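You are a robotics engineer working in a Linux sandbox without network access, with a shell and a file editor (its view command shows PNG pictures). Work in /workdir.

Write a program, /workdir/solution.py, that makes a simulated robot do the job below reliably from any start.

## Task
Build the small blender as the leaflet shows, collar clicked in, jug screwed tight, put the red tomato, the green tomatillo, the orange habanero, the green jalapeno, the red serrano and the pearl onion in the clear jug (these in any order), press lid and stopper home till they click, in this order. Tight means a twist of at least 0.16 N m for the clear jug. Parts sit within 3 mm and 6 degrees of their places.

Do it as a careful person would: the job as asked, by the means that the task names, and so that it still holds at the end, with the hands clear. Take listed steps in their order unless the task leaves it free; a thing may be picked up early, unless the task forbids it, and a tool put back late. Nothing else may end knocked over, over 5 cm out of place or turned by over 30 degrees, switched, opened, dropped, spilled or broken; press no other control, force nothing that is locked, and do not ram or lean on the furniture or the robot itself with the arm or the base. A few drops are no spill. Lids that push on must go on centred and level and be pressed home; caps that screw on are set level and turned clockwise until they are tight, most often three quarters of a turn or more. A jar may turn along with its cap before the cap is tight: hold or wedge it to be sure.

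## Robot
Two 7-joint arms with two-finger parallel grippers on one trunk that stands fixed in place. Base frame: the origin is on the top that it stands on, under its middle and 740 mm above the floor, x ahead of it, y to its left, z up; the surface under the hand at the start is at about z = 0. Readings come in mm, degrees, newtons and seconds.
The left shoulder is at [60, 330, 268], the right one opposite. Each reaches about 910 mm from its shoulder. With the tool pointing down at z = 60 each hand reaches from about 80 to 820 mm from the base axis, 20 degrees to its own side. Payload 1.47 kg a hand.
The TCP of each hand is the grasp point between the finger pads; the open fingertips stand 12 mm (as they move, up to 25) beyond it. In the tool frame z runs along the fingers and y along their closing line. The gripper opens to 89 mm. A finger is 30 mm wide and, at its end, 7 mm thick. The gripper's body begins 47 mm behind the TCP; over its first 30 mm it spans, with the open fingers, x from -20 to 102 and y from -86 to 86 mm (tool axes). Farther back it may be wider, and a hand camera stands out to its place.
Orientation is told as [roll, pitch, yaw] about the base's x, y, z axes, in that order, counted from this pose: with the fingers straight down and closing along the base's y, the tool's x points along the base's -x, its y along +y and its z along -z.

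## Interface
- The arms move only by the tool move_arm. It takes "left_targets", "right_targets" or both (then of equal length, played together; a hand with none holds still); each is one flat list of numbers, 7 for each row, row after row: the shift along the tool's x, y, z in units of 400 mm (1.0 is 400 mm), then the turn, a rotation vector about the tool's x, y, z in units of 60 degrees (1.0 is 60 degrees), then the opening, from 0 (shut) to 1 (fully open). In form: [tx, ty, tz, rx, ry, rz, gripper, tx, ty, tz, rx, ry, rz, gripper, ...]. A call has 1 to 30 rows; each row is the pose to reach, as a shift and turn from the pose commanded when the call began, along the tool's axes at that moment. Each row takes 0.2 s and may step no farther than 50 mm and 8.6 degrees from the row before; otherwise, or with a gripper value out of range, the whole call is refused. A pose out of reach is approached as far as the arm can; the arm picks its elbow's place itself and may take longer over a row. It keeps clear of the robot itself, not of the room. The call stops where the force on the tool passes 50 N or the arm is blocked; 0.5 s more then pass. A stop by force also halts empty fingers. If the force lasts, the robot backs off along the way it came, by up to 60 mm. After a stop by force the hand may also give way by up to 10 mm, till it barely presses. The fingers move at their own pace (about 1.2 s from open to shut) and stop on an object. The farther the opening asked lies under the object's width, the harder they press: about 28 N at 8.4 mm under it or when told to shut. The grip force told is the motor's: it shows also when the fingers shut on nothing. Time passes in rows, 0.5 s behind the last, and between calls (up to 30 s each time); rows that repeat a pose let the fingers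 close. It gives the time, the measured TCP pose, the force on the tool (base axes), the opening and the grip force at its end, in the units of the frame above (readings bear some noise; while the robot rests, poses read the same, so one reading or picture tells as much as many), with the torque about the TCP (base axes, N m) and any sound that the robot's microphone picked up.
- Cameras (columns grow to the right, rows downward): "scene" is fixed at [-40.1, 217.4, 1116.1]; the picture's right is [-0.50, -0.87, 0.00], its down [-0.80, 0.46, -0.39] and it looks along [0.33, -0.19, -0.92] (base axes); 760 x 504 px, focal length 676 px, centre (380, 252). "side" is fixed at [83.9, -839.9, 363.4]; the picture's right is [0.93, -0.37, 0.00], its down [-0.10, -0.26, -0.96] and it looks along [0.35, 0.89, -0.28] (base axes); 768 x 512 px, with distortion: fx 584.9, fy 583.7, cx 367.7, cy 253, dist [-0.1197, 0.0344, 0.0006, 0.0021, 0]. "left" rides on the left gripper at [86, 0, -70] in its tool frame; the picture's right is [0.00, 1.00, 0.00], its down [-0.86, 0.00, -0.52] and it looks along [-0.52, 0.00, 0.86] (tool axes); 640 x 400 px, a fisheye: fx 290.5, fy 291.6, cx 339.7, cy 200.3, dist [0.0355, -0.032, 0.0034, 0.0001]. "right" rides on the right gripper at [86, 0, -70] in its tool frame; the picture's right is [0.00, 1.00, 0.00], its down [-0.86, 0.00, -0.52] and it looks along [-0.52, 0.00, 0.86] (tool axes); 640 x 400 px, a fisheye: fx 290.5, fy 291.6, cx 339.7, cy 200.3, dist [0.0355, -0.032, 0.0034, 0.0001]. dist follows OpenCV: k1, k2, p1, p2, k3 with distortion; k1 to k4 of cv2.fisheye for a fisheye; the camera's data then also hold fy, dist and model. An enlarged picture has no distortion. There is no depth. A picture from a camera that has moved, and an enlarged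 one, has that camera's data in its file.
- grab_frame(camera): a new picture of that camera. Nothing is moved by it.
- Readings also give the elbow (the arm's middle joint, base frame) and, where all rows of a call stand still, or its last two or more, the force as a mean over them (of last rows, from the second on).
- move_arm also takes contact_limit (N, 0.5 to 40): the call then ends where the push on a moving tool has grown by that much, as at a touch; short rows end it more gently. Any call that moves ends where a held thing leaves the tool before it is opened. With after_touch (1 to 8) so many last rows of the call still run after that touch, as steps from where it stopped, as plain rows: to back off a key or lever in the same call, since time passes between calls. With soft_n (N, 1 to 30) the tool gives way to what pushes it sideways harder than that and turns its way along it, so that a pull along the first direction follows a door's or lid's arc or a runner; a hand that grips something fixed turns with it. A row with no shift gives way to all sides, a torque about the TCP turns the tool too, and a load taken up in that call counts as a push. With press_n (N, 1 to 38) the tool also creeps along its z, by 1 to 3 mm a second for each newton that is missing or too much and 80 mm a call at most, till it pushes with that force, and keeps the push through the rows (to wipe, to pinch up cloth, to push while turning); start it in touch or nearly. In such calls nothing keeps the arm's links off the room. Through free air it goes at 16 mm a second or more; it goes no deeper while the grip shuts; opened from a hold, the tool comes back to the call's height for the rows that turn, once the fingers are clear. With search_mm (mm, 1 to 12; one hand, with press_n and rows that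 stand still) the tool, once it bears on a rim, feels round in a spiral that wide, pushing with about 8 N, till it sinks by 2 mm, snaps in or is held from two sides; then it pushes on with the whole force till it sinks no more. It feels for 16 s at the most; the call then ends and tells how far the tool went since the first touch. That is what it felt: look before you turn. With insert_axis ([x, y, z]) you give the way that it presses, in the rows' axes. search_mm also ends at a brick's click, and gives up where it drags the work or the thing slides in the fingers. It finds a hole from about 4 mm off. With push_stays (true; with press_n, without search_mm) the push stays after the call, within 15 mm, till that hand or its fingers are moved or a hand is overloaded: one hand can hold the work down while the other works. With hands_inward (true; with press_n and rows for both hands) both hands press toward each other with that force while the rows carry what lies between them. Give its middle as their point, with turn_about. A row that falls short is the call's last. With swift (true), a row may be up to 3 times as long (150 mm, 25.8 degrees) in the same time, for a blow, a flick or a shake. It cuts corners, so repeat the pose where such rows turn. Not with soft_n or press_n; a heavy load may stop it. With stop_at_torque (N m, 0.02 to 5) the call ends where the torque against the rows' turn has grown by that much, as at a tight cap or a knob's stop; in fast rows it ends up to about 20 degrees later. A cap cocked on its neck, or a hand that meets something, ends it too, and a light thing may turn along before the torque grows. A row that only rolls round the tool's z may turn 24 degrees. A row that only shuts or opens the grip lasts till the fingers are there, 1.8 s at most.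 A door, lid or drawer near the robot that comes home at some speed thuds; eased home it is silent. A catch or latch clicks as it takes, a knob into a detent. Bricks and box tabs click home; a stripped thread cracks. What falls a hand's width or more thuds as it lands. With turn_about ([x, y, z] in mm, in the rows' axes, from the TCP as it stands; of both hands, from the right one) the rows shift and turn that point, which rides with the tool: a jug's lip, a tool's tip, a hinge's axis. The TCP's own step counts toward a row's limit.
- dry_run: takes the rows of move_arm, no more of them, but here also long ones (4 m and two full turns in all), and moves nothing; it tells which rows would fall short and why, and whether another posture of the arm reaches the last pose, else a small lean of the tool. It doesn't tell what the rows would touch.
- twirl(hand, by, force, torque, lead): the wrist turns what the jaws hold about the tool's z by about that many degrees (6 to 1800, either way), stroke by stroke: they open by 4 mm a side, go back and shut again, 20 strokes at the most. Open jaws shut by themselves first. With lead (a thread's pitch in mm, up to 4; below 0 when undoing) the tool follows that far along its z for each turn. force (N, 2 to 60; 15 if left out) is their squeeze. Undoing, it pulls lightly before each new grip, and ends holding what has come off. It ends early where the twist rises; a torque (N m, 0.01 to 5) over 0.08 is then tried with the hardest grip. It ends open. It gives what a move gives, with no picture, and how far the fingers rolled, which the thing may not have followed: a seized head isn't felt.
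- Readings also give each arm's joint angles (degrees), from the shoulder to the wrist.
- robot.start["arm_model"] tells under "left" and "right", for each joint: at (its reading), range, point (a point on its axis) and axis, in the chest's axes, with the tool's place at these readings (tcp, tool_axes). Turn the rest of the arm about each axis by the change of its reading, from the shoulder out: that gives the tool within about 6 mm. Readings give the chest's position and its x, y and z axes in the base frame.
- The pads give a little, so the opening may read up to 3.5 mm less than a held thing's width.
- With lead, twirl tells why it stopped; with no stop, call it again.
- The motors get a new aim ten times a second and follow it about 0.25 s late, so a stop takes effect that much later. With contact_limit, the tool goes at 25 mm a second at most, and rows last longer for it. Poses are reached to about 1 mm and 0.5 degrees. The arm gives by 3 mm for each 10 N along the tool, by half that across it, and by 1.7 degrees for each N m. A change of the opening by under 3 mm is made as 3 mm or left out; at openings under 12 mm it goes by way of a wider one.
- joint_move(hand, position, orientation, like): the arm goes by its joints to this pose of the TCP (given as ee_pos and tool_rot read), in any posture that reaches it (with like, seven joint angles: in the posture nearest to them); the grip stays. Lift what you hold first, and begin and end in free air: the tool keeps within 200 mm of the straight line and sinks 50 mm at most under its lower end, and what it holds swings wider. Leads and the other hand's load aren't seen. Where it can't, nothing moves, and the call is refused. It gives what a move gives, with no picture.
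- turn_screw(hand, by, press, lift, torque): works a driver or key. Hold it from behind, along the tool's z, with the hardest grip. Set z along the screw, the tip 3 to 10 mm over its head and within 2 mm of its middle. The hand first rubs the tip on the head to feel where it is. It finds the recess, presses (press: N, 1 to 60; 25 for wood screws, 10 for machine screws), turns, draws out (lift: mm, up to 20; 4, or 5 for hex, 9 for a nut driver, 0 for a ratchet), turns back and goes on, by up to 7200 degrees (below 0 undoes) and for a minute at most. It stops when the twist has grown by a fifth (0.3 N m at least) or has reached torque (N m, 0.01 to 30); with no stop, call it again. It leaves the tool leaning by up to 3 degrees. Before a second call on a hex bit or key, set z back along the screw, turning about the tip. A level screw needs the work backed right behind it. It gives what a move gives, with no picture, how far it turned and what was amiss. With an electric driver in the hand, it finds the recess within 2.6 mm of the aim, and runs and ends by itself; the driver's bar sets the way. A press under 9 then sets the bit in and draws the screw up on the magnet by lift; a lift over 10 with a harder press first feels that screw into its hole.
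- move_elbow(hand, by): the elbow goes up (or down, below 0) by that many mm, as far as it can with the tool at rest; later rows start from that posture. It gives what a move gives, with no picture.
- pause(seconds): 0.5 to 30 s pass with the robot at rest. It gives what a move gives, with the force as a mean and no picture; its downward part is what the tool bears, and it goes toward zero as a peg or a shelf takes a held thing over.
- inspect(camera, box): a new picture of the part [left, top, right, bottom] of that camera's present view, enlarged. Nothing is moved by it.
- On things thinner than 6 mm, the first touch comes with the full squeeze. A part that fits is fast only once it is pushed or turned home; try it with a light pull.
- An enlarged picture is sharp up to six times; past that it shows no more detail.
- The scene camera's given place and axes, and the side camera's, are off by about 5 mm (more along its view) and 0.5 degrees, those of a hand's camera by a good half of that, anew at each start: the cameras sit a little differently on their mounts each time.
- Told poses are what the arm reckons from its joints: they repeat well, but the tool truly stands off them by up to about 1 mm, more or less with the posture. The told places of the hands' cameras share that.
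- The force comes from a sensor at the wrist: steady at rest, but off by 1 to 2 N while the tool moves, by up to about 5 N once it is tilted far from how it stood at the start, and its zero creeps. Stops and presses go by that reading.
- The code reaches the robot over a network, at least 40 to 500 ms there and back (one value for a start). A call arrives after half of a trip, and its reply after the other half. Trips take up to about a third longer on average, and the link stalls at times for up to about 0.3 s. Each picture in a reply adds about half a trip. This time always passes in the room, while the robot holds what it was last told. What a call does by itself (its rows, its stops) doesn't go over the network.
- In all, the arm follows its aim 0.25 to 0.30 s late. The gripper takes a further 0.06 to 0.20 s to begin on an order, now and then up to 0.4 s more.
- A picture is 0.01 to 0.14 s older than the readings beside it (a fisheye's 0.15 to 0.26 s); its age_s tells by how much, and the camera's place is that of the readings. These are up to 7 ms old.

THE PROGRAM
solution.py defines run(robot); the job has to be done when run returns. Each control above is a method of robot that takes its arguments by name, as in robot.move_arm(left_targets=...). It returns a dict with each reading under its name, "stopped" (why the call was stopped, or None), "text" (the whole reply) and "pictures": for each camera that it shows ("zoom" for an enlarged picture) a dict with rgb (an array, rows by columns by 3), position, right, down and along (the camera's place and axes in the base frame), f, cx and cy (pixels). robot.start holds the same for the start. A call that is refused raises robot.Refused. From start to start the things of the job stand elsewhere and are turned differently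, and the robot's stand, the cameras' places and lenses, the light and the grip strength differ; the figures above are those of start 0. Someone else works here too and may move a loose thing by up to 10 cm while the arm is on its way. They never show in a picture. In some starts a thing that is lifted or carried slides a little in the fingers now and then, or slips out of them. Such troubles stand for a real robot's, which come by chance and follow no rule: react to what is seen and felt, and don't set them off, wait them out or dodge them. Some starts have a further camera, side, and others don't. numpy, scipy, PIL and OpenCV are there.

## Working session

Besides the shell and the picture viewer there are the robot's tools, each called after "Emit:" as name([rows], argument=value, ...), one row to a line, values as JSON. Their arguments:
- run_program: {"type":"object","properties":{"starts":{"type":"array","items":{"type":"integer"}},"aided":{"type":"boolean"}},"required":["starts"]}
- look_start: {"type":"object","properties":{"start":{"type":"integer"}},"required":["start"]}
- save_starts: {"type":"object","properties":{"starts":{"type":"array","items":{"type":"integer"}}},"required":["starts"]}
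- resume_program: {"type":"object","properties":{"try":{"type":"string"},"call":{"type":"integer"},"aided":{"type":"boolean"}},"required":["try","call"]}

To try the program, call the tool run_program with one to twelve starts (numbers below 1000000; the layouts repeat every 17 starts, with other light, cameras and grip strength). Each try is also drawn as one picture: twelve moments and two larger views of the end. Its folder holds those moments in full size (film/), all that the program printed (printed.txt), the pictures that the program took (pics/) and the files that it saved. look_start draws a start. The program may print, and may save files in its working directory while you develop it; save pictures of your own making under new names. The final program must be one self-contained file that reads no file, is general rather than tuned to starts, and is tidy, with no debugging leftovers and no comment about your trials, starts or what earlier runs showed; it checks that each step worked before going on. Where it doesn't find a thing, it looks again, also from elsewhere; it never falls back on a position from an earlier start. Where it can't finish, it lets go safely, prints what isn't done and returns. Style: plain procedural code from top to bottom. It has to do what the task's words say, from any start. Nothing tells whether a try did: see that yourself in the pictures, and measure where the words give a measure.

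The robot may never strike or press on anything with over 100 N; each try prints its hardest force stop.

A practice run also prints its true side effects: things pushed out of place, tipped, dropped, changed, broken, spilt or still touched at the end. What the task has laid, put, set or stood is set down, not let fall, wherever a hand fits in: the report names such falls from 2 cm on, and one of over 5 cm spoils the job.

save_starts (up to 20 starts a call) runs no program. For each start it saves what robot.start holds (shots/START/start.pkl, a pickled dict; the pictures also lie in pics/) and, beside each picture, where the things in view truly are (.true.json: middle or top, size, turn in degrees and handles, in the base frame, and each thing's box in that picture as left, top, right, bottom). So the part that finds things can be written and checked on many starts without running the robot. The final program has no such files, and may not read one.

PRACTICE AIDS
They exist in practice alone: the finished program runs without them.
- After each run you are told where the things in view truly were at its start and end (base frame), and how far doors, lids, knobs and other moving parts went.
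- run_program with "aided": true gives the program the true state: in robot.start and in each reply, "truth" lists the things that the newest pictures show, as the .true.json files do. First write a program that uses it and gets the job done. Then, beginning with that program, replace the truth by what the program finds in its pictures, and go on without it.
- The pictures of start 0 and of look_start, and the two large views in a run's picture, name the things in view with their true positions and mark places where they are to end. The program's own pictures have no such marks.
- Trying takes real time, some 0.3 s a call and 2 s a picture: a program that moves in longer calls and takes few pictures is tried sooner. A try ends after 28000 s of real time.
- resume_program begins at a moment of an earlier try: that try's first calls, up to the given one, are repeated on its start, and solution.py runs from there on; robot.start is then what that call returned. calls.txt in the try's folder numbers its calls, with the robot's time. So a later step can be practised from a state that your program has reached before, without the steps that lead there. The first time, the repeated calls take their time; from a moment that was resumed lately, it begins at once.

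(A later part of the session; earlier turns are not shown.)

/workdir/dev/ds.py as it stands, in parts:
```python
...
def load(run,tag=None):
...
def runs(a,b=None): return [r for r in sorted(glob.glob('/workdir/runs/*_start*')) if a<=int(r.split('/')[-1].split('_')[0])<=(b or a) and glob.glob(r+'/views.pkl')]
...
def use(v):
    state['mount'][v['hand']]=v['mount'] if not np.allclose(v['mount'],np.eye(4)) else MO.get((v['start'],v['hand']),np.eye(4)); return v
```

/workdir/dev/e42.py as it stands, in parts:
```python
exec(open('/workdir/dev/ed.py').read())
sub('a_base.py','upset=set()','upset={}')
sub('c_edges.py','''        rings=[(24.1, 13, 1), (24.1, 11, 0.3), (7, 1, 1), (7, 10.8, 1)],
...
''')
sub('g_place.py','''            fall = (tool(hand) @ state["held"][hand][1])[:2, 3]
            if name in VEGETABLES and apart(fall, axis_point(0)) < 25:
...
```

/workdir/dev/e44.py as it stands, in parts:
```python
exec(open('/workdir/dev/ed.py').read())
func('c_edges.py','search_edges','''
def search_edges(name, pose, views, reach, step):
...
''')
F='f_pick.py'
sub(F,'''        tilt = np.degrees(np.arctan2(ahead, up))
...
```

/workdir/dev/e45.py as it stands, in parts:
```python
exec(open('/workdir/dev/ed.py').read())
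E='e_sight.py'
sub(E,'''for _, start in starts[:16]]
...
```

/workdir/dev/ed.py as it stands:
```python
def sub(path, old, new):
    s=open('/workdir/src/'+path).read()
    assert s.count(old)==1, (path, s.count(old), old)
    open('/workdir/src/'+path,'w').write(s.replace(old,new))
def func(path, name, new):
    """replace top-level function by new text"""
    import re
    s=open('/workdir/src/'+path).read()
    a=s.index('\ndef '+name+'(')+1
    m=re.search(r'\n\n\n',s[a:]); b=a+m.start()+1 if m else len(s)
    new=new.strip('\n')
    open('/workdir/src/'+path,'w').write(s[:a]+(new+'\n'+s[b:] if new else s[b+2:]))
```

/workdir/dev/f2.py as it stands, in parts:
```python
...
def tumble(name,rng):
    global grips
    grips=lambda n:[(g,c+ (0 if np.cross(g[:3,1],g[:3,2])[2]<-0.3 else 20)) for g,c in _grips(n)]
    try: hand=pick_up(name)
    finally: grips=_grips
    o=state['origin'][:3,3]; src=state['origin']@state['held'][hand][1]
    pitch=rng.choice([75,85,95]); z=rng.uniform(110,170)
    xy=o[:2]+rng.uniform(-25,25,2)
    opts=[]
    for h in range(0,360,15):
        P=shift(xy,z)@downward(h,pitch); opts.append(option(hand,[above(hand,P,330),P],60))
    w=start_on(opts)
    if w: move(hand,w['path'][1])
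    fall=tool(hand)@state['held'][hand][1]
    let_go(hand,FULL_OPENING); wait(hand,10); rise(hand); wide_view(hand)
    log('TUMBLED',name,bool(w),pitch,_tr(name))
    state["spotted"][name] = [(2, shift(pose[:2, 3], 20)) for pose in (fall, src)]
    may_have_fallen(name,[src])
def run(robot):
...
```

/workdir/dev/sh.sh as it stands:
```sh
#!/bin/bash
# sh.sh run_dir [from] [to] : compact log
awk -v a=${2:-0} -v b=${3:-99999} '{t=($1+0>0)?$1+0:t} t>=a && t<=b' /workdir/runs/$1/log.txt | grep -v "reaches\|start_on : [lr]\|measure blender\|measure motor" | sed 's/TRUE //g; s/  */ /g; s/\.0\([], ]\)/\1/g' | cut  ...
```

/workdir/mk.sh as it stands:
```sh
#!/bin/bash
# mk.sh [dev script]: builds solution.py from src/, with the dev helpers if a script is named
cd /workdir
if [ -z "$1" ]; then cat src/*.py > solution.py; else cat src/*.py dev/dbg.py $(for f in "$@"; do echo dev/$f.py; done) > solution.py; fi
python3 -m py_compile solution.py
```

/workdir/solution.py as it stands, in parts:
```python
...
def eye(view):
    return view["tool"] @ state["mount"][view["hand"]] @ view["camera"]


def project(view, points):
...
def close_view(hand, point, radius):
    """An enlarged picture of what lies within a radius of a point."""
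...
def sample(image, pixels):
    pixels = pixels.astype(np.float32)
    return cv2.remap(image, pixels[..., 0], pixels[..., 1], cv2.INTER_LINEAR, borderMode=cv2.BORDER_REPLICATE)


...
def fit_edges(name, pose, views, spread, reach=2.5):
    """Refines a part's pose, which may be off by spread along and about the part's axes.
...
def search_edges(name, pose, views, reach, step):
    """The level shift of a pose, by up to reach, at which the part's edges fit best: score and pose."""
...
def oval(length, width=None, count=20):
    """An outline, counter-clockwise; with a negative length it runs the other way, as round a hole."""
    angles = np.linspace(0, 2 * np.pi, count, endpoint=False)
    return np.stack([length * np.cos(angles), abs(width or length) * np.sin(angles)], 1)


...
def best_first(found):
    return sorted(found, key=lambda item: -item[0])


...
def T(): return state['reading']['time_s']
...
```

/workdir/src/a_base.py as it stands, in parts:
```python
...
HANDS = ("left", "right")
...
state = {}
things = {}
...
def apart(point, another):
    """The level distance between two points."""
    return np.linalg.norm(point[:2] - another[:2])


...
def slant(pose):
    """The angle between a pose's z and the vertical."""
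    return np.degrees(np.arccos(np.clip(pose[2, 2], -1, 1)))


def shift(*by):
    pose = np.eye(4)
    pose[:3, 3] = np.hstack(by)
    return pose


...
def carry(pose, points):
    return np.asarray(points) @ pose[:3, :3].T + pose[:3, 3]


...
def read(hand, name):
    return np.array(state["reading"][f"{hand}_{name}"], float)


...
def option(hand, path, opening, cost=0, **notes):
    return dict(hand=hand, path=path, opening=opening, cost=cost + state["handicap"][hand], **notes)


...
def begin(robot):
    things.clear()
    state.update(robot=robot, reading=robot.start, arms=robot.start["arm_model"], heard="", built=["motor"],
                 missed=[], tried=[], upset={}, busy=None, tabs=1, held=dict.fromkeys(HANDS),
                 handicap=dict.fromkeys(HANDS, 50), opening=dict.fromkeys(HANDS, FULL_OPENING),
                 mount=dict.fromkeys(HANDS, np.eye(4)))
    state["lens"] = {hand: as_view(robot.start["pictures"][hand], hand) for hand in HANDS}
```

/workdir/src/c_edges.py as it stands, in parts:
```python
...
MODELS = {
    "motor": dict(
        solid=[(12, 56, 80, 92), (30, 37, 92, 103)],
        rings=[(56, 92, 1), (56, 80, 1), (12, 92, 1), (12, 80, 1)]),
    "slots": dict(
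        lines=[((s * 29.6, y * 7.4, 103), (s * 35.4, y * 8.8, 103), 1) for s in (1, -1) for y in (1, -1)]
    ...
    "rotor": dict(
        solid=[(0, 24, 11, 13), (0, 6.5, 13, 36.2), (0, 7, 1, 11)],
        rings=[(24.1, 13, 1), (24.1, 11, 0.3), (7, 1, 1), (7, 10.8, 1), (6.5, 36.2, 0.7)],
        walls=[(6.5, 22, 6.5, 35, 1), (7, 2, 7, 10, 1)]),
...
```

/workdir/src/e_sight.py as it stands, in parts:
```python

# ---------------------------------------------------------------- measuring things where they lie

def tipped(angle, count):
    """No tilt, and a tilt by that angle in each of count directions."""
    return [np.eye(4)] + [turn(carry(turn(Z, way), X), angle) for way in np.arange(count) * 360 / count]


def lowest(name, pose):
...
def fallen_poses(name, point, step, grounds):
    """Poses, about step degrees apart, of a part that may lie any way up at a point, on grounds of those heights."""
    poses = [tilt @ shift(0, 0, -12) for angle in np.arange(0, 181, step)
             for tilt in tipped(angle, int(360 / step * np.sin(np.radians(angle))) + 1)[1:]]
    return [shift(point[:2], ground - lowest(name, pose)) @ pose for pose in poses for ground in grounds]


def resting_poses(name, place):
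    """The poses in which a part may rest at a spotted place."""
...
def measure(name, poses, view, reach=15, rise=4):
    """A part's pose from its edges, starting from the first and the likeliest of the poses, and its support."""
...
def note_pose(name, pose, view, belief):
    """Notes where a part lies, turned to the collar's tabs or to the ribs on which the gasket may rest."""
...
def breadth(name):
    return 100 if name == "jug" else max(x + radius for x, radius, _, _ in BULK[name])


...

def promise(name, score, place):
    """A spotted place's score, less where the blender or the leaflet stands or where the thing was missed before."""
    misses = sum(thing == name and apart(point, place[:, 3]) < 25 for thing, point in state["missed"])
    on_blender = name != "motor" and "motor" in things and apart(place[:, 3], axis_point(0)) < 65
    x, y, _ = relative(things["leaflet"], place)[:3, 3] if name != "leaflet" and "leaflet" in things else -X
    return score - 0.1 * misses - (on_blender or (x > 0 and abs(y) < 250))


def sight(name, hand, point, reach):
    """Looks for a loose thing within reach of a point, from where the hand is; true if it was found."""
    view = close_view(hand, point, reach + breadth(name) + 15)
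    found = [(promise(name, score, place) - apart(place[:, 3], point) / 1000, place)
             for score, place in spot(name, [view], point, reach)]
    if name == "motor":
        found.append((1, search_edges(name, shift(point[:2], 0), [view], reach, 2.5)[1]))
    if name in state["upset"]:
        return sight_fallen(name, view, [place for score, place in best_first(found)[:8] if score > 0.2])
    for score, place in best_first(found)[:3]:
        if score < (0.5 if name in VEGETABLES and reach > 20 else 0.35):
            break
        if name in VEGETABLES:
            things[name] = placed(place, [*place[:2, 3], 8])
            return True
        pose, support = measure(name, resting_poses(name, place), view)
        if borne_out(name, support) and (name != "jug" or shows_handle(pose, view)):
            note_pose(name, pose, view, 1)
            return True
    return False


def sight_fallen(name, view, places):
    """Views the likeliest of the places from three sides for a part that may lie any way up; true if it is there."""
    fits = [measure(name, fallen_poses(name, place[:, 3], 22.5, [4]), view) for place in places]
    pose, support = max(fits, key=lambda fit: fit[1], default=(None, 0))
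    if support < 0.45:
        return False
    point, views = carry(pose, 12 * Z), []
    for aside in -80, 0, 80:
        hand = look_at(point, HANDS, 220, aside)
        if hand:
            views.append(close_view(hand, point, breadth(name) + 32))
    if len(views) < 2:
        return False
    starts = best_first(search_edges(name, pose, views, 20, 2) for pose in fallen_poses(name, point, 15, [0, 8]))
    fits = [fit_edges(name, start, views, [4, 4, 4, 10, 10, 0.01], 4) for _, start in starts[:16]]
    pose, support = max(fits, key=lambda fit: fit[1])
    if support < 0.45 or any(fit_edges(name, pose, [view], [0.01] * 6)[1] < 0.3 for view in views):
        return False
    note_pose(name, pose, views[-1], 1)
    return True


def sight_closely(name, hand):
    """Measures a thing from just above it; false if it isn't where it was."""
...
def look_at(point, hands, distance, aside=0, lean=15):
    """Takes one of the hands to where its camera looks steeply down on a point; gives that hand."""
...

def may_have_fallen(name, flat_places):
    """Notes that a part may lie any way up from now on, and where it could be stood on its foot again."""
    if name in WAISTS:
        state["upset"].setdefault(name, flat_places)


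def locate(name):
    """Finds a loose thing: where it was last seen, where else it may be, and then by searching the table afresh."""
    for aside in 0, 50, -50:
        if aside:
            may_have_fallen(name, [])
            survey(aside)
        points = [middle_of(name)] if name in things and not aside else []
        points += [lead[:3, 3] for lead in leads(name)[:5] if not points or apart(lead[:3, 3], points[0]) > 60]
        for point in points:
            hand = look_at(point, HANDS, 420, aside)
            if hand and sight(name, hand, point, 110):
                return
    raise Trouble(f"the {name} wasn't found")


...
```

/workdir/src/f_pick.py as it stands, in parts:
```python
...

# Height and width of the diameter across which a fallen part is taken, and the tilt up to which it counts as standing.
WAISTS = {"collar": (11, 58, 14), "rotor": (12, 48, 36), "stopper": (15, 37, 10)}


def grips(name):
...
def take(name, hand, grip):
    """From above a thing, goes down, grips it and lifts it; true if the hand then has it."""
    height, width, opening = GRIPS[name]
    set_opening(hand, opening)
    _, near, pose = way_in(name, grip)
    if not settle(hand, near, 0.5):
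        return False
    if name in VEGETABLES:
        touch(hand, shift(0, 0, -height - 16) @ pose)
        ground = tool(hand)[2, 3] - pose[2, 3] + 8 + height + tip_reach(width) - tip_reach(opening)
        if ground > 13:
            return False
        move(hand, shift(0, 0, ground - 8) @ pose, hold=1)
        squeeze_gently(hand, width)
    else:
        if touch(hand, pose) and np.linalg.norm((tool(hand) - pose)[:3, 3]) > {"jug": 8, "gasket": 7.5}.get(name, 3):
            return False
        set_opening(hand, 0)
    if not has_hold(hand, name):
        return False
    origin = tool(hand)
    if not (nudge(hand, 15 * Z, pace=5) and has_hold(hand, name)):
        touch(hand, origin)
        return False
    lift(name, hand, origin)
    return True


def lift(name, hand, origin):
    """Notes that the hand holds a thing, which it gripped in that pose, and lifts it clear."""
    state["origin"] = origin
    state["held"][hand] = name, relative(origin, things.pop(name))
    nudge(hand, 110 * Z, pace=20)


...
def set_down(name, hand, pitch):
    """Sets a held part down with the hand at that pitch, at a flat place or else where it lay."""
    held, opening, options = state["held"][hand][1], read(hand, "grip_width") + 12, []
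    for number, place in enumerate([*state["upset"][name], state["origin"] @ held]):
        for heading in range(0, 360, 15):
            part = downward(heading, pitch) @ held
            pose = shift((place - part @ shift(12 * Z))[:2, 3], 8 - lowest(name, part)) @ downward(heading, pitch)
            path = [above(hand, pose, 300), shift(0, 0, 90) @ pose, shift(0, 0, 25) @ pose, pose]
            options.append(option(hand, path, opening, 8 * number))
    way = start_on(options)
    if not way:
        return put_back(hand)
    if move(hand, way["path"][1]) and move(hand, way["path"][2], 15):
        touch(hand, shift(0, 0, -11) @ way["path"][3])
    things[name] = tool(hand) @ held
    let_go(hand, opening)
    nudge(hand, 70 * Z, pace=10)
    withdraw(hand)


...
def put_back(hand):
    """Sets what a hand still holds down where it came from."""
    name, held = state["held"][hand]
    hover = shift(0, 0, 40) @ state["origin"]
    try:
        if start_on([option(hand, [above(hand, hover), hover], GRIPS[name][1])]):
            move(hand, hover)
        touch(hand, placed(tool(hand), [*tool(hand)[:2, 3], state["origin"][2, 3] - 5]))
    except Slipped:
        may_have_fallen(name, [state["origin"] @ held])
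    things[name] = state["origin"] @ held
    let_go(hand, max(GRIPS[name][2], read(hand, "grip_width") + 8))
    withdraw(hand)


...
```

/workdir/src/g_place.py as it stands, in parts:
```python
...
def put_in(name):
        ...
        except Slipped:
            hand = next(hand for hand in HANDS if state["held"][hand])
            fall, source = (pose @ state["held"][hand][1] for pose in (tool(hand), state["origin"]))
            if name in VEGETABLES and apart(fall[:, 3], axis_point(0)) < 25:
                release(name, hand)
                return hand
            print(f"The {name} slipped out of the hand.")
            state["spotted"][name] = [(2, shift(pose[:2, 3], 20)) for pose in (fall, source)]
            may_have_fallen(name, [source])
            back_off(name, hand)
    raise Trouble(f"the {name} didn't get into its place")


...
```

```bash
cd /workdir && for s in 2 4 8 9 10 11; do echo == $s; grep "TUMBLED\|RESULT\|sight_fallen\|turn_up [a-z]*:\|Trouble:\|Error\|BACKOFF\|NO WAY" runs/055_start$s/log.txt | sed 's/TRUE //g; s/  */ /g; s/\.0\([], ]\)/\1/g; s/ yaw [-0-9]*//g; s/ z \[[^]]*\]//; s/sight_fallen/sf/' | cut -c1-120 | head -48; done
```

```text
== 2
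TUMBLED collar True 95 collar [442, 65, 17] tilt 166
 179 sf collar: #21 True err [-0.35 0.52 -4.21] tilt 165.7/166 collar [442, 65, 17] tilt 166
 261 turn_up collar: collar [391, 52, 18] tilt 0
 293 sf collar: #25 True err [0.03 0.45 0.09] tilt 0.1/0 collar [391, 52, 18] tilt 0
RESULT collar held collar [391, 53, 143] tilt 0 err [-0.88 -0.09 -0.29] tilt 0.2/0
TUMBLED rotor True 75 rotor [424, 218, 27] tilt 29
 446 sf rotor: #34 True err [-5.43 1.04 2.08] tilt 52.4/52 rotor [443, 210, 24] tilt 52
 521 turn_up rotor: rotor [384, 158, 27] tilt 0
 552 sf rotor: #38 True err [-0.34 0.43 -0.8 ] tilt 0.4/0 rotor [384, 158, 27] tilt 0
RESULT rotor held rotor [385, 157, 152] tilt 1 err [-0.32 0.55 -1.34] tilt 0.6/1
TUMBLED stopper True 95 stopper [376, -405, 20] tilt 0
 707 sf stopper: #47 True err [-0.19 0.19 0.28] tilt 2.6/0 stopper [376, -405, 20] tilt 0
RESULT stopper held stopper [376, -405, 145] tilt 0 err [0.02 0.27 0.11] tilt 2.3/0
== 4
TUMBLED collar True 95 collar [311, 185, 28] tilt 90
 178 sf collar: #21 True err [-0.77 1.57 -1.06] tilt 89.8/90 collar [311, 185, 28] tilt 90
 234 start_on : NO WAY of 48
 256 turn_up collar: collar [313, 186, 29] tilt 90
 279 sf collar: #25 True err [-0.05 1.63 -1.8 ] tilt 90.0/90 collar [313, 186, 29] tilt 90
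 329 start_on : NO WAY of 48
 348 turn_up collar: collar [319, 186, 28] tilt 90
 370 sf collar: #29 True err [-0.72 1.67 -1.22] tilt 89.9/90 collar [319, 186, 28] tilt 90
 442 turn_up collar: collar [324, 255, 24] tilt 12
 467 sf collar: #33 True err [-0.46 -0.51 -0.29] tilt 11.7/12 collar [324, 255, 24] tilt 12
RESULT collar held collar [324, 255, 148] tilt 12 err [ 0.59 -0.74 0.49] tilt 11.5/12
TUMBLED rotor True 95 rotor [417, 312, 27] tilt 29
 633 sf rotor: #42 False rotor [421, 217, 27] tilt 30
 698 sf rotor: #46 True err [-0.38 2.28 0.4 ] tilt 29.8/30 rotor [421, 217, 27] tilt 30
RESULT rotor held rotor [421, 216, 151] tilt 30 err [ 0.77 3.03 -0.46] tilt 29.0/30
TUMBLED stopper True 85 stopper [256, -350, 20] tilt 0
 848 sf stopper: #55 True err [-0.22 -0.67 0.18] tilt 1.6/0 stopper [256, -350, 20] tilt 0
RESULT stopper held stopper [255, -351, 145] tilt 0 err [0.83 0.06 0.12] tilt 0.9/0
== 8
TUMBLED collar True 95 collar [246, 17, 18] tilt 180
 158 sf collar: #21 True err [ 0.5 -0.41 -4.82] tilt 179.5/180 collar [246, 17, 18] tilt 180
 233 turn_up collar: collar [234, -7, 37] tilt 90
 272 sf collar: #25 True err [-1.29 -0.81 -2.65] tilt 90.3/90 collar [234, -7, 37] tilt 90
 338 turn_up collar: collar [235, 1, 18] tilt 0
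 384 sf collar: #29 True err [-0.51 -0.04 -1.92] tilt 0.7/0 collar [235, 1, 18] tilt 0
RESULT collar held collar [235, 1, 143] tilt 0 err [-0.09 0.27 0.58] tilt 0.4/0
TUMBLED rotor True 75 rotor [232, 168, 27] tilt 0
 531 sf rotor: #38 True err [ 0.86 -0.35 -1.71] tilt 0.1/0 rotor [232, 168, 27] tilt 0
RESULT rotor held rotor [233, 167, 151] tilt 1 err [-0.78 -0.15 -0.46] tilt 0.7/1
TUMBLED stopper True 85 stopper [370, -652, 27] tilt 95
 668 sf stopper: #47 True err [0.23 0.01 0.13] tilt 96.8/95 stopper [370, -652, 27] tilt 95
 738 turn_up stopper: stopper [354, -656, 20] tilt 0
 755 sf stopper: #51 True err [ 0.74 0.41 -0.17] tilt 3.7/0 stopper [354, -656, 20] tilt 0
RESULT stopper held stopper [354, -656, 146] tilt 0 err [0.47 0.15 0.06] tilt 3.2/0
== 9
TUMBLED collar True 85 collar [245, -110, 29] tilt 90
 179 sf collar: #21 True err [ 1.35 -0.13 -2.57] tilt 90.0/90 collar [245, -110, 29] tilt 90
 270 turn_up collar: collar [275, -31, 18] tilt 0
 301 sf collar: #25 True err [-0.36 0.55 -0. ] tilt 0.2/0 collar [275, -31, 18] tilt 0
RESULT collar held collar [274, -31, 143] tilt 0 err [ 0.22 0.14 -0.53] tilt 0.4/0
TUMBLED rotor True 95 rotor [502, 353, 16] tilt 128
 431 sf rotor: #31 False rotor [502, 353, 16] tilt 128
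 475 sf rotor: #35 False rotor [502, 353, 16] tilt 128
 575 sf rotor: #45 False rotor [502, 353, 16] tilt 128
 643 sf rotor: #49 True err [0.82 5.42 8.53] tilt 128.5/128 rotor [502, 353, 16] tilt 128
 717 turn_up rotor: rotor [405, 43, 27] tilt 30
 749 sf rotor: #53 True err [-1.29 -3.09 -1.29] tilt 29.1/30 rotor [405, 43, 27] tilt 30
RESULT rotor held rotor [405, 43, 152] tilt 30 err [-1.7 -2.92 0. ] tilt 29.8/30
TUMBLED stopper True 95 stopper [224, -588, 20] tilt 0
 883 sf stopper: #62 True err [-0.1 1.28 -0.35] tilt 3.0/0 stopper [224, -588, 20] tilt 0
RESULT stopper held stopper [224, -587, 145] tilt 0 err [ 0.25 0.69 -0.59] tilt 2.7/0
== 10
TUMBLED collar True 95 collar [275, 51, 37] tilt 90
 173 sf collar: #21 True err [ 1.37 0.48 -2.64] tilt 90.1/90 collar [275, 51, 37] tilt 90
 241 turn_up collar: collar [280, 38, 18] tilt 0
 276 sf collar: #25 True err [-0.73 -0.01 -0.43] tilt 0.2/0 collar [280, 38, 18] tilt 0
BACKOFF 327.8 collar [278.5 38.7 41.5] 0 22.4 collar [316, 61, 18] tilt 0
 365 sf collar: #30 True err [ 0.06 0.5 -0.38] tilt 0.1/0 collar [316, 62, 18] tilt 0
RESULT collar held collar [316, 63, 143] tilt 0 err [-0.46 0.12 -0.16] tilt 0.0/0
TUMBLED rotor True 95 rotor [446, 87, 27] tilt 29
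 512 sf rotor: #39 False rotor [435, 15, 26] tilt 31
 570 sf rotor: #43 True err [-0.75 3.31 1.09] tilt 30.5/31 rotor [435, 15, 26] tilt 31
RESULT rotor held rotor [435, 14, 151] tilt 31 err [-0.86 3.61 0.13] tilt 30.4/31
TUMBLED stopper True 85 stopper [500, -334, 12] tilt 180
 704 sf stopper: #52 True err [-0.15 0.12 -0.33] tilt 179.2/180 stopper [500, -334, 12] tilt 180
 765 turn_up stopper: stopper [508, -317, 12] tilt 180
 769 sf stopper: #53 False err [ -8.41 -16.33 9.25] tilt 126.7/180 stopper [508, -317, 12] tilt 180
 775 sf stopper: #54 False err [ -8.41 -16.33 9.25] tilt 126.7/180 stopper [508, -317, 12] tilt 180
 781 sf stopper: #55 False err [ -8.41 -16.33 9.25] tilt 126.7/180 stopper [508, -317, 12] tilt 180
 832 sf stopper: #62 False err [ -8.41 -16.33 9.25] tilt 126.7/180 stopper [508, -317, 12] tilt 180
 869 sf stopper: #66 False err [ -8.41 -16.33 9.25] tilt 126.7/180 stopper [508, -317, 12] tilt 180
 902 sf stopper: #67 False err [ -8.41 -16.33 9.25] tilt 126.7/180 stopper [508, -317, 12] tilt 180
 916 sf stopper: #68 False err [ -8.41 -16.33 9.25] tilt 126.7/180 stopper [508, -317, 12] tilt 180
 951 sf stopper: #72 False err [ -8.41 -16.33 9.25] tilt 126.7/180 stopper [508, -317, 12] tilt 180
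 1024 sf stopper: #82 False err [ -8.41 -16.33 9.25] tilt 126.7/180 stopper [508, -317, 12] tilt 180
 1050 sf stopper: #83 False err [ -8.41 -16.33 9.25] tilt 126.7/180 stopper [508, -317, 12] tilt 180
 1091 sf stopper: #87 False err [ -8.41 -16.33 9.25] tilt 126.7/180 stopper [508, -317, 12] tilt 180
 1133 sf stopper: #91 True err [-131.09 -310.39 2.88] tilt 2.3/180 stopper [508, -317, 12] tilt 180
BACKOFF 1169.2 stopper [ 370.6 -626.2 33.1] 29.9 28 stopper [508, -317, 12] tilt 180
 1202 sf stopper: #96 True err [-204.34 -308.4 16.29] tilt 20.0/180 stopper [508, -317, 12] tilt 180
 1243 turn_up stopper: stopper [508, -317, 12] tilt 180
 1247 sf stopper: #97 False err [-204.34 -308.4 16.29] tilt 20.0/180 stopper [508, -317, 12] tilt 180
 1264 sf stopper: #98 False err [-204.34 -308.4 16.29] tilt 20.0/180 stopper [508, -317, 12] tilt 180
 1299 sf stopper: #102 False err [-204.34 -308.4 16.29] tilt 20.0/180 stopper [508, -317, 12] tilt 180
 1351 sf stopper: #106 False err [-204.34 -308.4 16.29] tilt 20.0/180 stopper [508, -317, 12] tilt 180
 1374 sf stopper: #107 False err [-204.34 -308.4 16.29] tilt 20.0/180 stopper [508, -317, 12] tilt 180
 1393 sf stopper: #108 False err [-204.34 -308.4 16.29] tilt 20.0/180 stopper [508, -317, 12] tilt 180
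 1440 sf stopper: #115 False err [-204.34 -308.4 16.29] tilt 20.0/180 stopper [508, -317, 12] tilt 180
 1472 sf stopper: #119 False err [-204.34 -308.4 16.29] tilt 20.0/180 stopper [508, -317, 12] tilt 180
 1499 sf stopper: #120 False err [-204.34 -308.4 16.29] tilt 20.0/180 stopper [508, -317, 12] tilt 180
 1513 sf stopper: #121 False err [-204.34 -308.4 16.29] tilt 20.0/180 stopper [508, -317, 12] tilt 180
 1525 sf stopper: #122 False err [-204.34 -308.4 16.29] tilt 20.0/180 stopper [508, -317, 12] tilt 180
 1581 sf stopper: #132 False err [-204.34 -308.4 16.29] tilt 20.0/180 stopper [508, -317, 12] tilt 180
 1603 sf stopper: #133 False err [-204.34 -308.4 16.29] tilt 20.0/180 stopper [508, -317, 12] tilt 180
 1609 sf stopper: #134 False err [-204.34 -308.4 16.29] tilt 20.0/180 stopper [508, -317, 12] tilt 180
 1617 sf stopper: #135 False err [-204.34 -308.4 16.29] tilt 20.0/180 stopper [508, -317, 12] tilt 180
 1645 sf stopper: #139 True err [-0.05 0.45 0.15] tilt 179.3/180 stopper [508, -317, 12] tilt 180
 1679 start_on : NO WAY of 48
 1698 turn_up stopper: stopper [507, -316, 12] tilt 180
 1702 sf stopper: #140 False err [ 0.95 -0.55 0.15] tilt 179.3/180 stopper [507, -316, 12] tilt 180
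== 11
TUMBLED collar True 75 collar [469, -165, 10] tilt 0
 193 sf collar: #21 True err [ 0.82 0.67 -0.49] tilt 0.3/0 collar [469, -165, 10] tilt 0
RESULT collar held collar [469, -164, 135] tilt 0 err [-0.17 -0.41 0.24] tilt 0.3/0
TUMBLED rotor True 75 rotor [365, 131, 27] tilt 29
 364 sf rotor: #30 False rotor [459, 43, 27] tilt 29
 428 sf rotor: #34 False rotor [495, 35, 24] tilt 53
 533 sf rotor: #44 False rotor [495, 35, 24] tilt 53
 596 sf rotor: #48 False rotor [495, 35, 24] tilt 53
 664 sf rotor: #52 False rotor [495, 35, 24] tilt 53
 722 sf rotor: #56 False rotor [495, 35, 24] tilt 53
 758 sf rotor: #57 False rotor [495, 35, 24] tilt 53
 822 sf rotor: #64 False rotor [495, 35, 24] tilt 53
 840 sf rotor: #65 False rotor [495, 35, 24] tilt 53
 884 sf rotor: #69 True err [-4.99 0.45 1.03] tilt 52.5/53 rotor [495, 35, 24] tilt 53
 884 start_on : NO WAY of 44
RESULT rotor FAIL rotor [495, 35, 24] tilt 53 Traceback (most recent call last):
<run_path>.Trouble: the rotor has fallen over where no hand can turn it
TUMBLED stopper True 85 stopper [323, -467, 20] tilt 0
 974 sf stopper: #76 True err [ 0.91 0.03 -0.28] tilt 2.1/0 stopper [323, -467, 20] tilt 0
RESULT stopper held stopper [324, -466, 145] tilt 0 err [ 0.2 -0.95 0.2 ] tilt 0.5/0
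```

```bash
cd /workdir && W=175 dev/sh.sh 055_start10 704 766; W=175 dev/sh.sh 055_start4 178 257; W=150 dev/sh.sh 055_start11 380 600 | head -30
```

```text
 704 sight_fallen stopper: #52 True err [-0.15 0.12 -0.33] tilt 179.2/180 stopper [500, -334, 12] yaw -80 tilt 180 z [0, 24]
 740 touch right: False short [ 0.9 -0.03 0.07] F [-0.6 0.2 -0.2] 
 743 DRIFT stopper move_arm turn_up stopper z=140 by [-4.9 -0.6 -9.5] w=37.5 f=28.0
 set_down pitch 68 w 37.5 stopper [500, -334, 123] yaw -80 tilt 180 z [111, 135]
 756 touch right: True short [-0.1 0.51 3.18] F [-0.4 1.1 0.3] [ 93.61 -145.51 28.41]stopper [499, -334, 22] yaw -58 tilt 127 z [-5, 48]
 765 set_down stopper right: stopper [508, -317, 12] yaw -90 tilt 180 z [0, 24]
 765 turn_up stopper: stopper [508, -317, 12] yaw -90 tilt 180 z [0, 24]
 178 sight_fallen collar: #21 True err [-0.77 1.57 -1.06] tilt 89.8/90 yaw 0 collar [311, 185, 28] yaw -164 tilt 90 z [-7, 64]
 230 touch right: False short [-0.25 -0.44 -0.08] F [-0.3 0.1 -0.6] 
 set_down pitch 68 w 66.8 collar [313, 185, 139] yaw -165 tilt 90 z [101, 177]
 234 start_on : NO WAY of 48
 247 touch right: True short [ 0.5 -0.7 5. ] F [0.2 0.2 0.1] [-12.08 94.89 28.87]collar [313, 186, 29] yaw -165 tilt 90 z [-9, 67]
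 256 set_down collar right: collar [313, 186, 29] yaw -165 tilt 90 z [-9, 67]
 256 turn_up collar: collar [313, 186, 29] yaw -165 tilt 90 z [-9, 67]
 399 measure rotor: #31 sup 0.30 err [-77.06 229.87 11.33] tilt 156.3/53
 399 measure rotor: #31 sup 0.31 err [-133.2 221.7 -2.81] tilt 0.6/53
 399 measure rotor: #31 sup 0.48 err [-259.15 39.52 9.44] tilt 66.4/53
 399 measure rotor: #31 sup 0.43 err [-168.35 232.2 9.22] tilt 65.4/53
 399 measure rotor: #31 sup 0.50 err [-257.51 56.05 8.73] tilt 65.8/53
 399 measure rotor: #31 sup 0.12 err [-160.26 190.2 -2.69] tilt 0.7/53
 399 measure rotor: #31 sup 0.20 err [-125.26 172.06 4.53] tilt 47.3/53
 428 sight_fallen rotor: #34 False rotor [495, 35, 24] yaw -72 tilt 53 z [-14, 61]
 428 sight rotor left: #34 False 
 487 survey : coll:3,756 gask:1,780 haba:3,415 jala:7 jug:5,661 lid:5 moto:2,422 onio:8,184 roto:728,591 serr:5,160 stop:5,970 toma:5,181 toma:4,179
 504 measure rotor: #41 sup 0.25 err [ -68.82 -669.23 8.6 ] tilt 111.8/53
 504 measure rotor: #41 sup 0.44 err [-142.97 -729.37 10.49] tilt 84.6/53
 504 measure rotor: #41 sup 0.28 err [-221.62 -745.74 4.01] tilt 44.2/53
 504 measure rotor: #41 sup 0.60 err [-137. -638.61 -1.01] tilt 1.3/53
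 504 measure rotor: #41 sup 0.33 err [-265.92 -760.82 9.82] tilt 69.6/53
 504 measure rotor: #41 sup 0.24 err [-205.45 -733.61 -1.92] tilt 3.4/53
 504 measure rotor: #41 sup 0.27 err [-199.81 -713.33 8.31] tilt 135.6/53
 504 measure rotor: #41 sup 0.28 err [-237.99 -662. 9.17] tilt 67.8/53
 533 sight_fallen rotor: #44 False rotor [495, 35, 24] yaw -72 tilt 53 z [-14, 61]
 533 sight rotor right: #44 False 
 570 measure rotor: #45 sup 0.51 err [-416.15 420.88 8.97] tilt 75.4/53
 570 measure rotor: #45 sup 0.52 err [-423.43 457.45 9.01] tilt 69.6/53
 570 measure rotor: #45 sup 0.44 err [-417.21 405.72 -3.27] tilt 2.1/53
 570 measure rotor: #45 sup 0.59 err [-445.58 439.02 10.43] tilt 90.0/53
 570 measure rotor: #45 sup 0.56 err [-444.31 425.25 10.47] tilt 90.0/53
 570 measure rotor: #45 sup 0.46 err [-417.25 405.77 -3.09] tilt 2.0/53
 570 measure rotor: #45 sup 0.45 err [-444.29 362.02 9.54] tilt 116.3/53
 570 measure rotor: #45 sup 0.36 err [-467.36 420.51 -1.64] tilt 1.8/53
 596 sight_fallen rotor: #48 False rotor [495, 35, 24] yaw -72 tilt 53 z [-14, 61]
 596 sight rotor left: #48 False 
```

```bash
cd /workdir && cat > dev/e46.py <<'EOF'
exec(open('/workdir/dev/ed.py').read())
E='e_sight.py'; F='f_pick.py'
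sub('a_base.py','''missed=[], tried=[], upset={}, busy=None, tabs=1, held=dict.fromkeys(HANDS),''','''missed=[], tried=[], cleared=[], upset=set(), busy=None, tabs=1, held=dict.fromkeys(HANDS),''')
func(E,'may_have_fallen','''
def may_have_fallen(name):
    """Notes that a part may lie any way up from now on."""
    if name in WAISTS:
        state["upset"].add(name)
''')
sub(E,'may_have_fallen(name, [])','may_have_fallen(name)')
sub(F,'may_have_fallen(name, [state["origin"] @ held])','may_have_fallen(name)')
sub('g_place.py','may_have_fallen(name, [source])','may_have_fallen(name)')
sub(F,'''    lift(name, hand, origin)
    return True
''','''    if name not in ("gasket", "jug", *state["upset"]):
        state["cleared"].append(things[name])
    lift(name, hand, origin)
    return True
''')
sub(F,'''at that pitch, at a flat place or else where it lay."""''','''at that pitch, where something has been cleared away or else where it lay."""''')
sub(F,'''    for number, place in enumerate([*state["upset"][name], state["origin"] @ held]):
''','''    for place, cost in [(place, 0) for place in state["cleared"]] + [(state["origin"] @ held, 20)]:
''')
sub(F,'option(hand, path, opening, 8 * number)','option(hand, path, opening, cost)')
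sub(F,'''
# Height and width of the diameter across which a fallen part is taken, and the tilt up to which it counts as standing.
WAISTS = {"collar": (11, 58, 14), "rotor": (12, 48, 36), "stopper": (15, 37, 10)}
''','')
sub(E,'''where they lie

''','''where they lie

# Height and width of the diameter across which a fallen part is taken, and the tilt up to which it counts as standing.
WAISTS = {"collar": (11, 58, 14), "rotor": (12, 48, 36), "stopper": (15, 37, 10)}


''')
sub(E,'''def promise(''','''def shows_colour(name, pose, view):
    """Whether the picture is black, or for the rotor not far from grey, round the waist of a part in that pose."""
    height, width, _ = WAISTS[name]
    points = carry(pose, np.insert(oval(width / 2 - 2), 2, height, axis=1))
    colour = np.median(sample(view["rgb"], project(view, points)[None]), axis=(0, 1))
    dark = colour.max() < 0.7 * np.percentile(view["rgb"].max(-1), 75)
    return name == "rotor" or dark and np.ptp(colour) < 0.45 * (colour.max() + 12)


def promise(''')
sub(E,'''Whether the picture is black, or for the rotor not far from grey, round the waist of a part in that pose.''','''Whether the picture is black round the waist of a part in that pose; the rotor mirrors any colour.''')
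sub(E,'(x > 0 and abs(y) < 250)','(x > 10 and abs(y) < 250)')
func(E,'sight_fallen','''
def sight_fallen(name, view, places):
    """Views the likeliest of the places from three sides for a part that may lie any way up; true if it is there."""
    fits = [measure(name, fallen_poses(name, place[:, 3], 22.5, [4]), view) for place in places]
    found = best_first((support + shows_colour(name, pose, view), pose) for pose, support in fits if support > 0.45)
    if not found:
        return False
    point, views = carry(found[0][1], 12 * Z), []
    for aside in -80, 0, 80:
        hand = look_at(point, HANDS, 220, aside)
        if hand:
            views.append(close_view(hand, point, breadth(name) + 32))
    if len(views) < 2:
        return False
    starts = best_first(search_edges(name, pose, views, 20, 2) for pose in fallen_poses(name, point, 15, [0, 8]))
    fits = [fit_edges(name, start, views, [4, 4, 4, 10, 10, 0.01], 4) for _, start in starts[:16]]
    pose, support = max(fits, key=lambda fit: fit[1])
    weakest = min(fit_edges(name, pose, [view], [0.01] * 6)[1] for view in views)
    if support < 0.45 or weakest < 0.3 or not any(shows_colour(name, pose, view) for view in views):
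        return False
    note_pose(name, pose, views[-1], 1)
    return True
''')
EOF
python3 dev/e46.py; sed -i 's/may_have_fallen(name,\[src\])/may_have_fallen(name)/' dev/f2.py; ./mk.sh; awk 'length>120' solution.py
cat > dev/t73.py <<'EOF'
__name__='x'
exec(open('/workdir/dev/t70.py').read())
for r in runs(54,55):
    V=load(r); last=None
    for i,v in enumerate(V[:-1]):
        if v['tag'].startswith('sight_fallen') and not V[i+1]['tag'].startswith('sight_fallen'):
            n=v['tag'].split()[1]; p=V[i+1]['things'].get(n); t=v['raw'][n]; c=np.array(t['centre'],float)
            if n=='rotor': continue
            views=[use(u) for u in V[i-2:i+1]]; pt=eye(v)[:3,3]+220*eye(v)[:3,2]
            there=apart(pt,c)<30
            if there:
                h={'collar':10,'rotor':18.5,'stopper':12}[n]
                pose=best_first(search_edges(n,shift(c)@T@shift(0,0,-h),views,2,2) for T in tipped(t['tilt'],24)[1:])[0][1]
            else: pose=shift(pt-12*Z)
            near=[k for k,x in v['raw'].items() if 'centre' in x and apart(np.array(x['centre']),pt)<25]
            print(r[-12:],v['no'],n,there,near,[int(shows_colour(n,pose,u)) for u in [use(V[i-3])]+views])
EOF
OMP_NUM_THREADS=1 python3 dev/t73.py | awk '{$1="";$2="";print}' | sort | uniq -c
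```

```text
      8   collar False [] [0, 0, 0, 0]
      1   collar False [] [0, 0, 1, 0]
      1   collar False [] [0, 1, 0, 0]
      4   collar False [] [1, 0, 0, 0]
      1   collar False [] [1, 0, 0, 1]
      1   collar False [] [1, 0, 1, 0]
      1   collar False [] [1, 1, 0, 0]
      2   collar False [] [1, 1, 1, 1]
      1   collar True ['collar'] [1, 1, 0, 1]
      1   collar True ['collar'] [1, 1, 1, 0]
     24   collar True ['collar'] [1, 1, 1, 1]
      1   stopper False ['lid'] [0, 0, 0, 0]
      2   stopper False ['rotor'] [1, 0, 0, 1]
      1   stopper False ['tomatillo'] [0, 0, 0, 0]
      1   stopper False ['tomato'] [0, 0, 0, 0]
      1   stopper False [] [0, 0, 0, 0]
      2   stopper False [] [0, 0, 0, 1]
      7   stopper False [] [1, 0, 0, 0]
      1   stopper False [] [1, 0, 1, 1]
      1   stopper False [] [1, 1, 1, 0]
      4   stopper False [] [1, 1, 1, 1]
     21   stopper True ['stopper'] [1, 1, 1, 1]
```

```bash
cd /workdir && cat dev/t67.py
```

```text
# normal-mode regression for rotor/stopper models: old vs new
exec(open('/workdir/dev/ds.py').read())
old={'rotor':dict(solid=[(0, 24, 11, 13), (0, 6.5, 13, 37)],rings=[(24.1, 13, 1), (24.1, 11, 0.3)],walls=[(6.5, 22, 6.5, 35, 1)]),'stopper':dict(solid=[(0, 18.6, 9.4, 22.3)],rings=[(18.6, 22.3, 1), (18.9, 9.4, 1)],walls=[(19, 11, 19, 21, 1)])}
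new={k:MODELS[k] for k in old}
import collections
if not os.path.exists('/workdir/my/rs.pkl'):
    pickle.dump([v for r in runs(50,51) for v in load(r,'(sight|sight_closely) (rotor|stopper)|sight_load') if not v['load'] or v['load'][0] in old],open('/workdir/my/rs.pkl','wb'))
R=collections.defaultdict(list)
for v in pickle.load(open('/workdir/my/rs.pkl','rb')):
    use(v); kind=v['tag'].split()[0]; n=v['load'][0] if kind=='sight_load' else v['tag'].split()[1]
    c=np.array(v['raw'][n]['centre']); h={'rotor':18.5,'stopper':12}[n]
    px=project(v,c)
    if not (60<px[0]<v['rgb'].shape[1]-60 and 60<px[1]<v['rgb'].shape[0]-60): continue
    r=[]
    for M in old,new:
        MODELS.update(M)
        if kind=='sight': p,s=measure(n,resting_poses(n,shift(c+[3,3,0])),v)
        elif kind=='sight_closely': p,s=measure(n,[v['things'][n],*resting_poses(n,shift(carry(v['things'][n],12*Z)))],v,7)
        else:
            held=v['load'][1]; p,s=measure(n,[v["tool"] @ held, *(search_edges(n, shift(0, 0, -k) @ v["tool"] @ held, v, 15, 1.5)[1] for k in (0, 4, 8))],v,3,2)
        e=carry(p,h*Z)-c; r+=[s,np.hypot(*e[:2]),abs(e[2]),abs(slant(p)-v['raw'][n]['tilt'])]
    R[n,kind].append(r)
for k,r in sorted(R.items()):
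    r=np.array(r); print(k,len(r),'mean',r.mean(0),'minsup',r[:,[0,4]].min(0),'max',r[:,[1,2,3,5,6,7]].max(0))
```

```bash
cd /workdir && cat > dev/t74.py <<'EOF'
exec(open('/workdir/dev/ds.py').read())
import collections
def M(top,r,w): return dict(solid=[(0, 24, 11, 13), (0, r, 13, top), (0, 7, 1, 11)],rings=[(24.1, 13, 1), (24.1, 11, 0.3), (7, 1, 1), (7, 10.8, 1), (r, top, w)],walls=[(6.5, 22, 6.5, 35, 1), (7, 2, 7, 10, 1)])
C={'old':dict(solid=[(0, 24, 11, 13), (0, 6.5, 13, 37)],rings=[(24.1, 13, 1), (24.1, 11, 0.3)],walls=[(6.5, 22, 6.5, 35, 1)]),'new':M(36.2,6.5,.7),'35.5':M(35.5,6.5,.7),'r6':M(36.2,6,.7),'w0':M(36.2,6.5,0),'w.3':M(36.2,6.5,0.3),'37/5':M(37,5,.7)}
R=collections.defaultdict(list); n='rotor'
for v in pickle.load(open('/workdir/my/rs.pkl','rb')):
    use(v); kind=v['tag'].split()[0]
    if (v['load'][0] if kind=='sight_load' else v['tag'].split()[1])!=n: continue
    c=np.array(v['raw'][n]['centre']); h=18.5
    px=project(v,c)
    if not (60<px[0]<v['rgb'].shape[1]-60 and 60<px[1]<v['rgb'].shape[0]-60) or kind=='sight': continue
    for k,m in C.items():
        MODELS[n]=m
        if kind=='sight_closely': p,s=measure(n,[v['things'][n],*resting_poses(n,shift(carry(v['things'][n],12*Z)))],v,7)
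        else:
            held=v['load'][1]; p,s=measure(n,[v["tool"] @ held, *(search_edges(n, shift(0, 0, -k) @ v["tool"] @ held, [v], 15, 1.5)[1] for k in (0, 4, 8))],v,3,2)
        e=carry(p,h*Z)-c; R[kind,k].append([s,np.hypot(*e[:2]),e[2],abs(e[2]),abs(slant(p)-v['raw'][n]['tilt'])])
for k,r in sorted(R.items()):
    r=np.array(r); print(k,len(r),'mean',r.mean(0),'minsup',r[:,0].min().round(2),'max',r[:,[1,3,4]].max(0))
EOF
OMP_NUM_THREADS=1 python3 dev/t74.py
```

```text
('sight_closely', '35.5') 24 mean [ 0.86  0.63 -0.59  0.59  0.3 ] minsup 0.78 max [1.39 1.33 0.58]
('sight_closely', '37/5') 24 mean [ 0.86  0.62 -0.58  0.61  0.61] minsup 0.77 max [1.42 1.28 1.27]
('sight_closely', 'new') 24 mean [ 0.86  0.65 -0.98  0.98  0.74] minsup 0.79 max [1.42 1.66 1.16]
('sight_closely', 'old') 24 mean [ 0.87  0.63 -0.53  0.55  0.26] minsup 0.79 max [1.36 1.27 0.57]
('sight_closely', 'r6') 24 mean [ 0.84  0.63 -0.4   0.43  0.26] minsup 0.8 max [1.35 0.99 0.5 ]
('sight_closely', 'w.3') 24 mean [ 0.86  0.64 -0.85  0.85  0.58] minsup 0.78 max [1.39 1.54 1.  ]
('sight_closely', 'w0') 24 mean [ 0.87  0.63 -0.53  0.55  0.26] minsup 0.78 max [1.38 1.26 0.57]
('sight_load', '35.5') 22 mean [ 0.76  0.64 -0.16  0.41  0.71] minsup 0.61 max [1.47 1.21 1.61]
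('sight_load', '37/5') 22 mean [ 0.78  0.64 -0.16  0.39  0.42] minsup 0.63 max [1.55 1.36 1.2 ]
('sight_load', 'new') 22 mean [ 0.73  0.83 -0.64  0.75  0.66] minsup 0.65 max [1.65 2.09 2.29]
('sight_load', 'old') 22 mean [ 0.73  0.81 -0.37  0.43  1.29] minsup 0.66 max [1.67 1.19 2.51]
('sight_load', 'r6') 22 mean [ 0.75  0.64 -0.14  0.39  0.32] minsup 0.6 max [1.49 0.92 0.98]
('sight_load', 'w.3') 22 mean [ 0.72  0.85 -0.62  0.72  1.03] minsup 0.65 max [1.72 2.43 2.33]
('sight_load', 'w0') 22 mean [ 0.72  0.81 -0.37  0.42  1.32] minsup 0.66 max [1.68 1.17 2.78]
```

```bash
cd /workdir && python3 - <<'EOF'
exec(open('/workdir/dev/ed.py').read())
sub('c_edges.py','(0, 6.5, 13, 36.2)','(0, 6, 13, 36.2)')
sub('c_edges.py','(6.5, 36.2, 0.7)','(6, 36.2, 0.7)')
EOF
./mk.sh log; rm -rf src_056; cp -r src src_056
```

```text
(no output)
```

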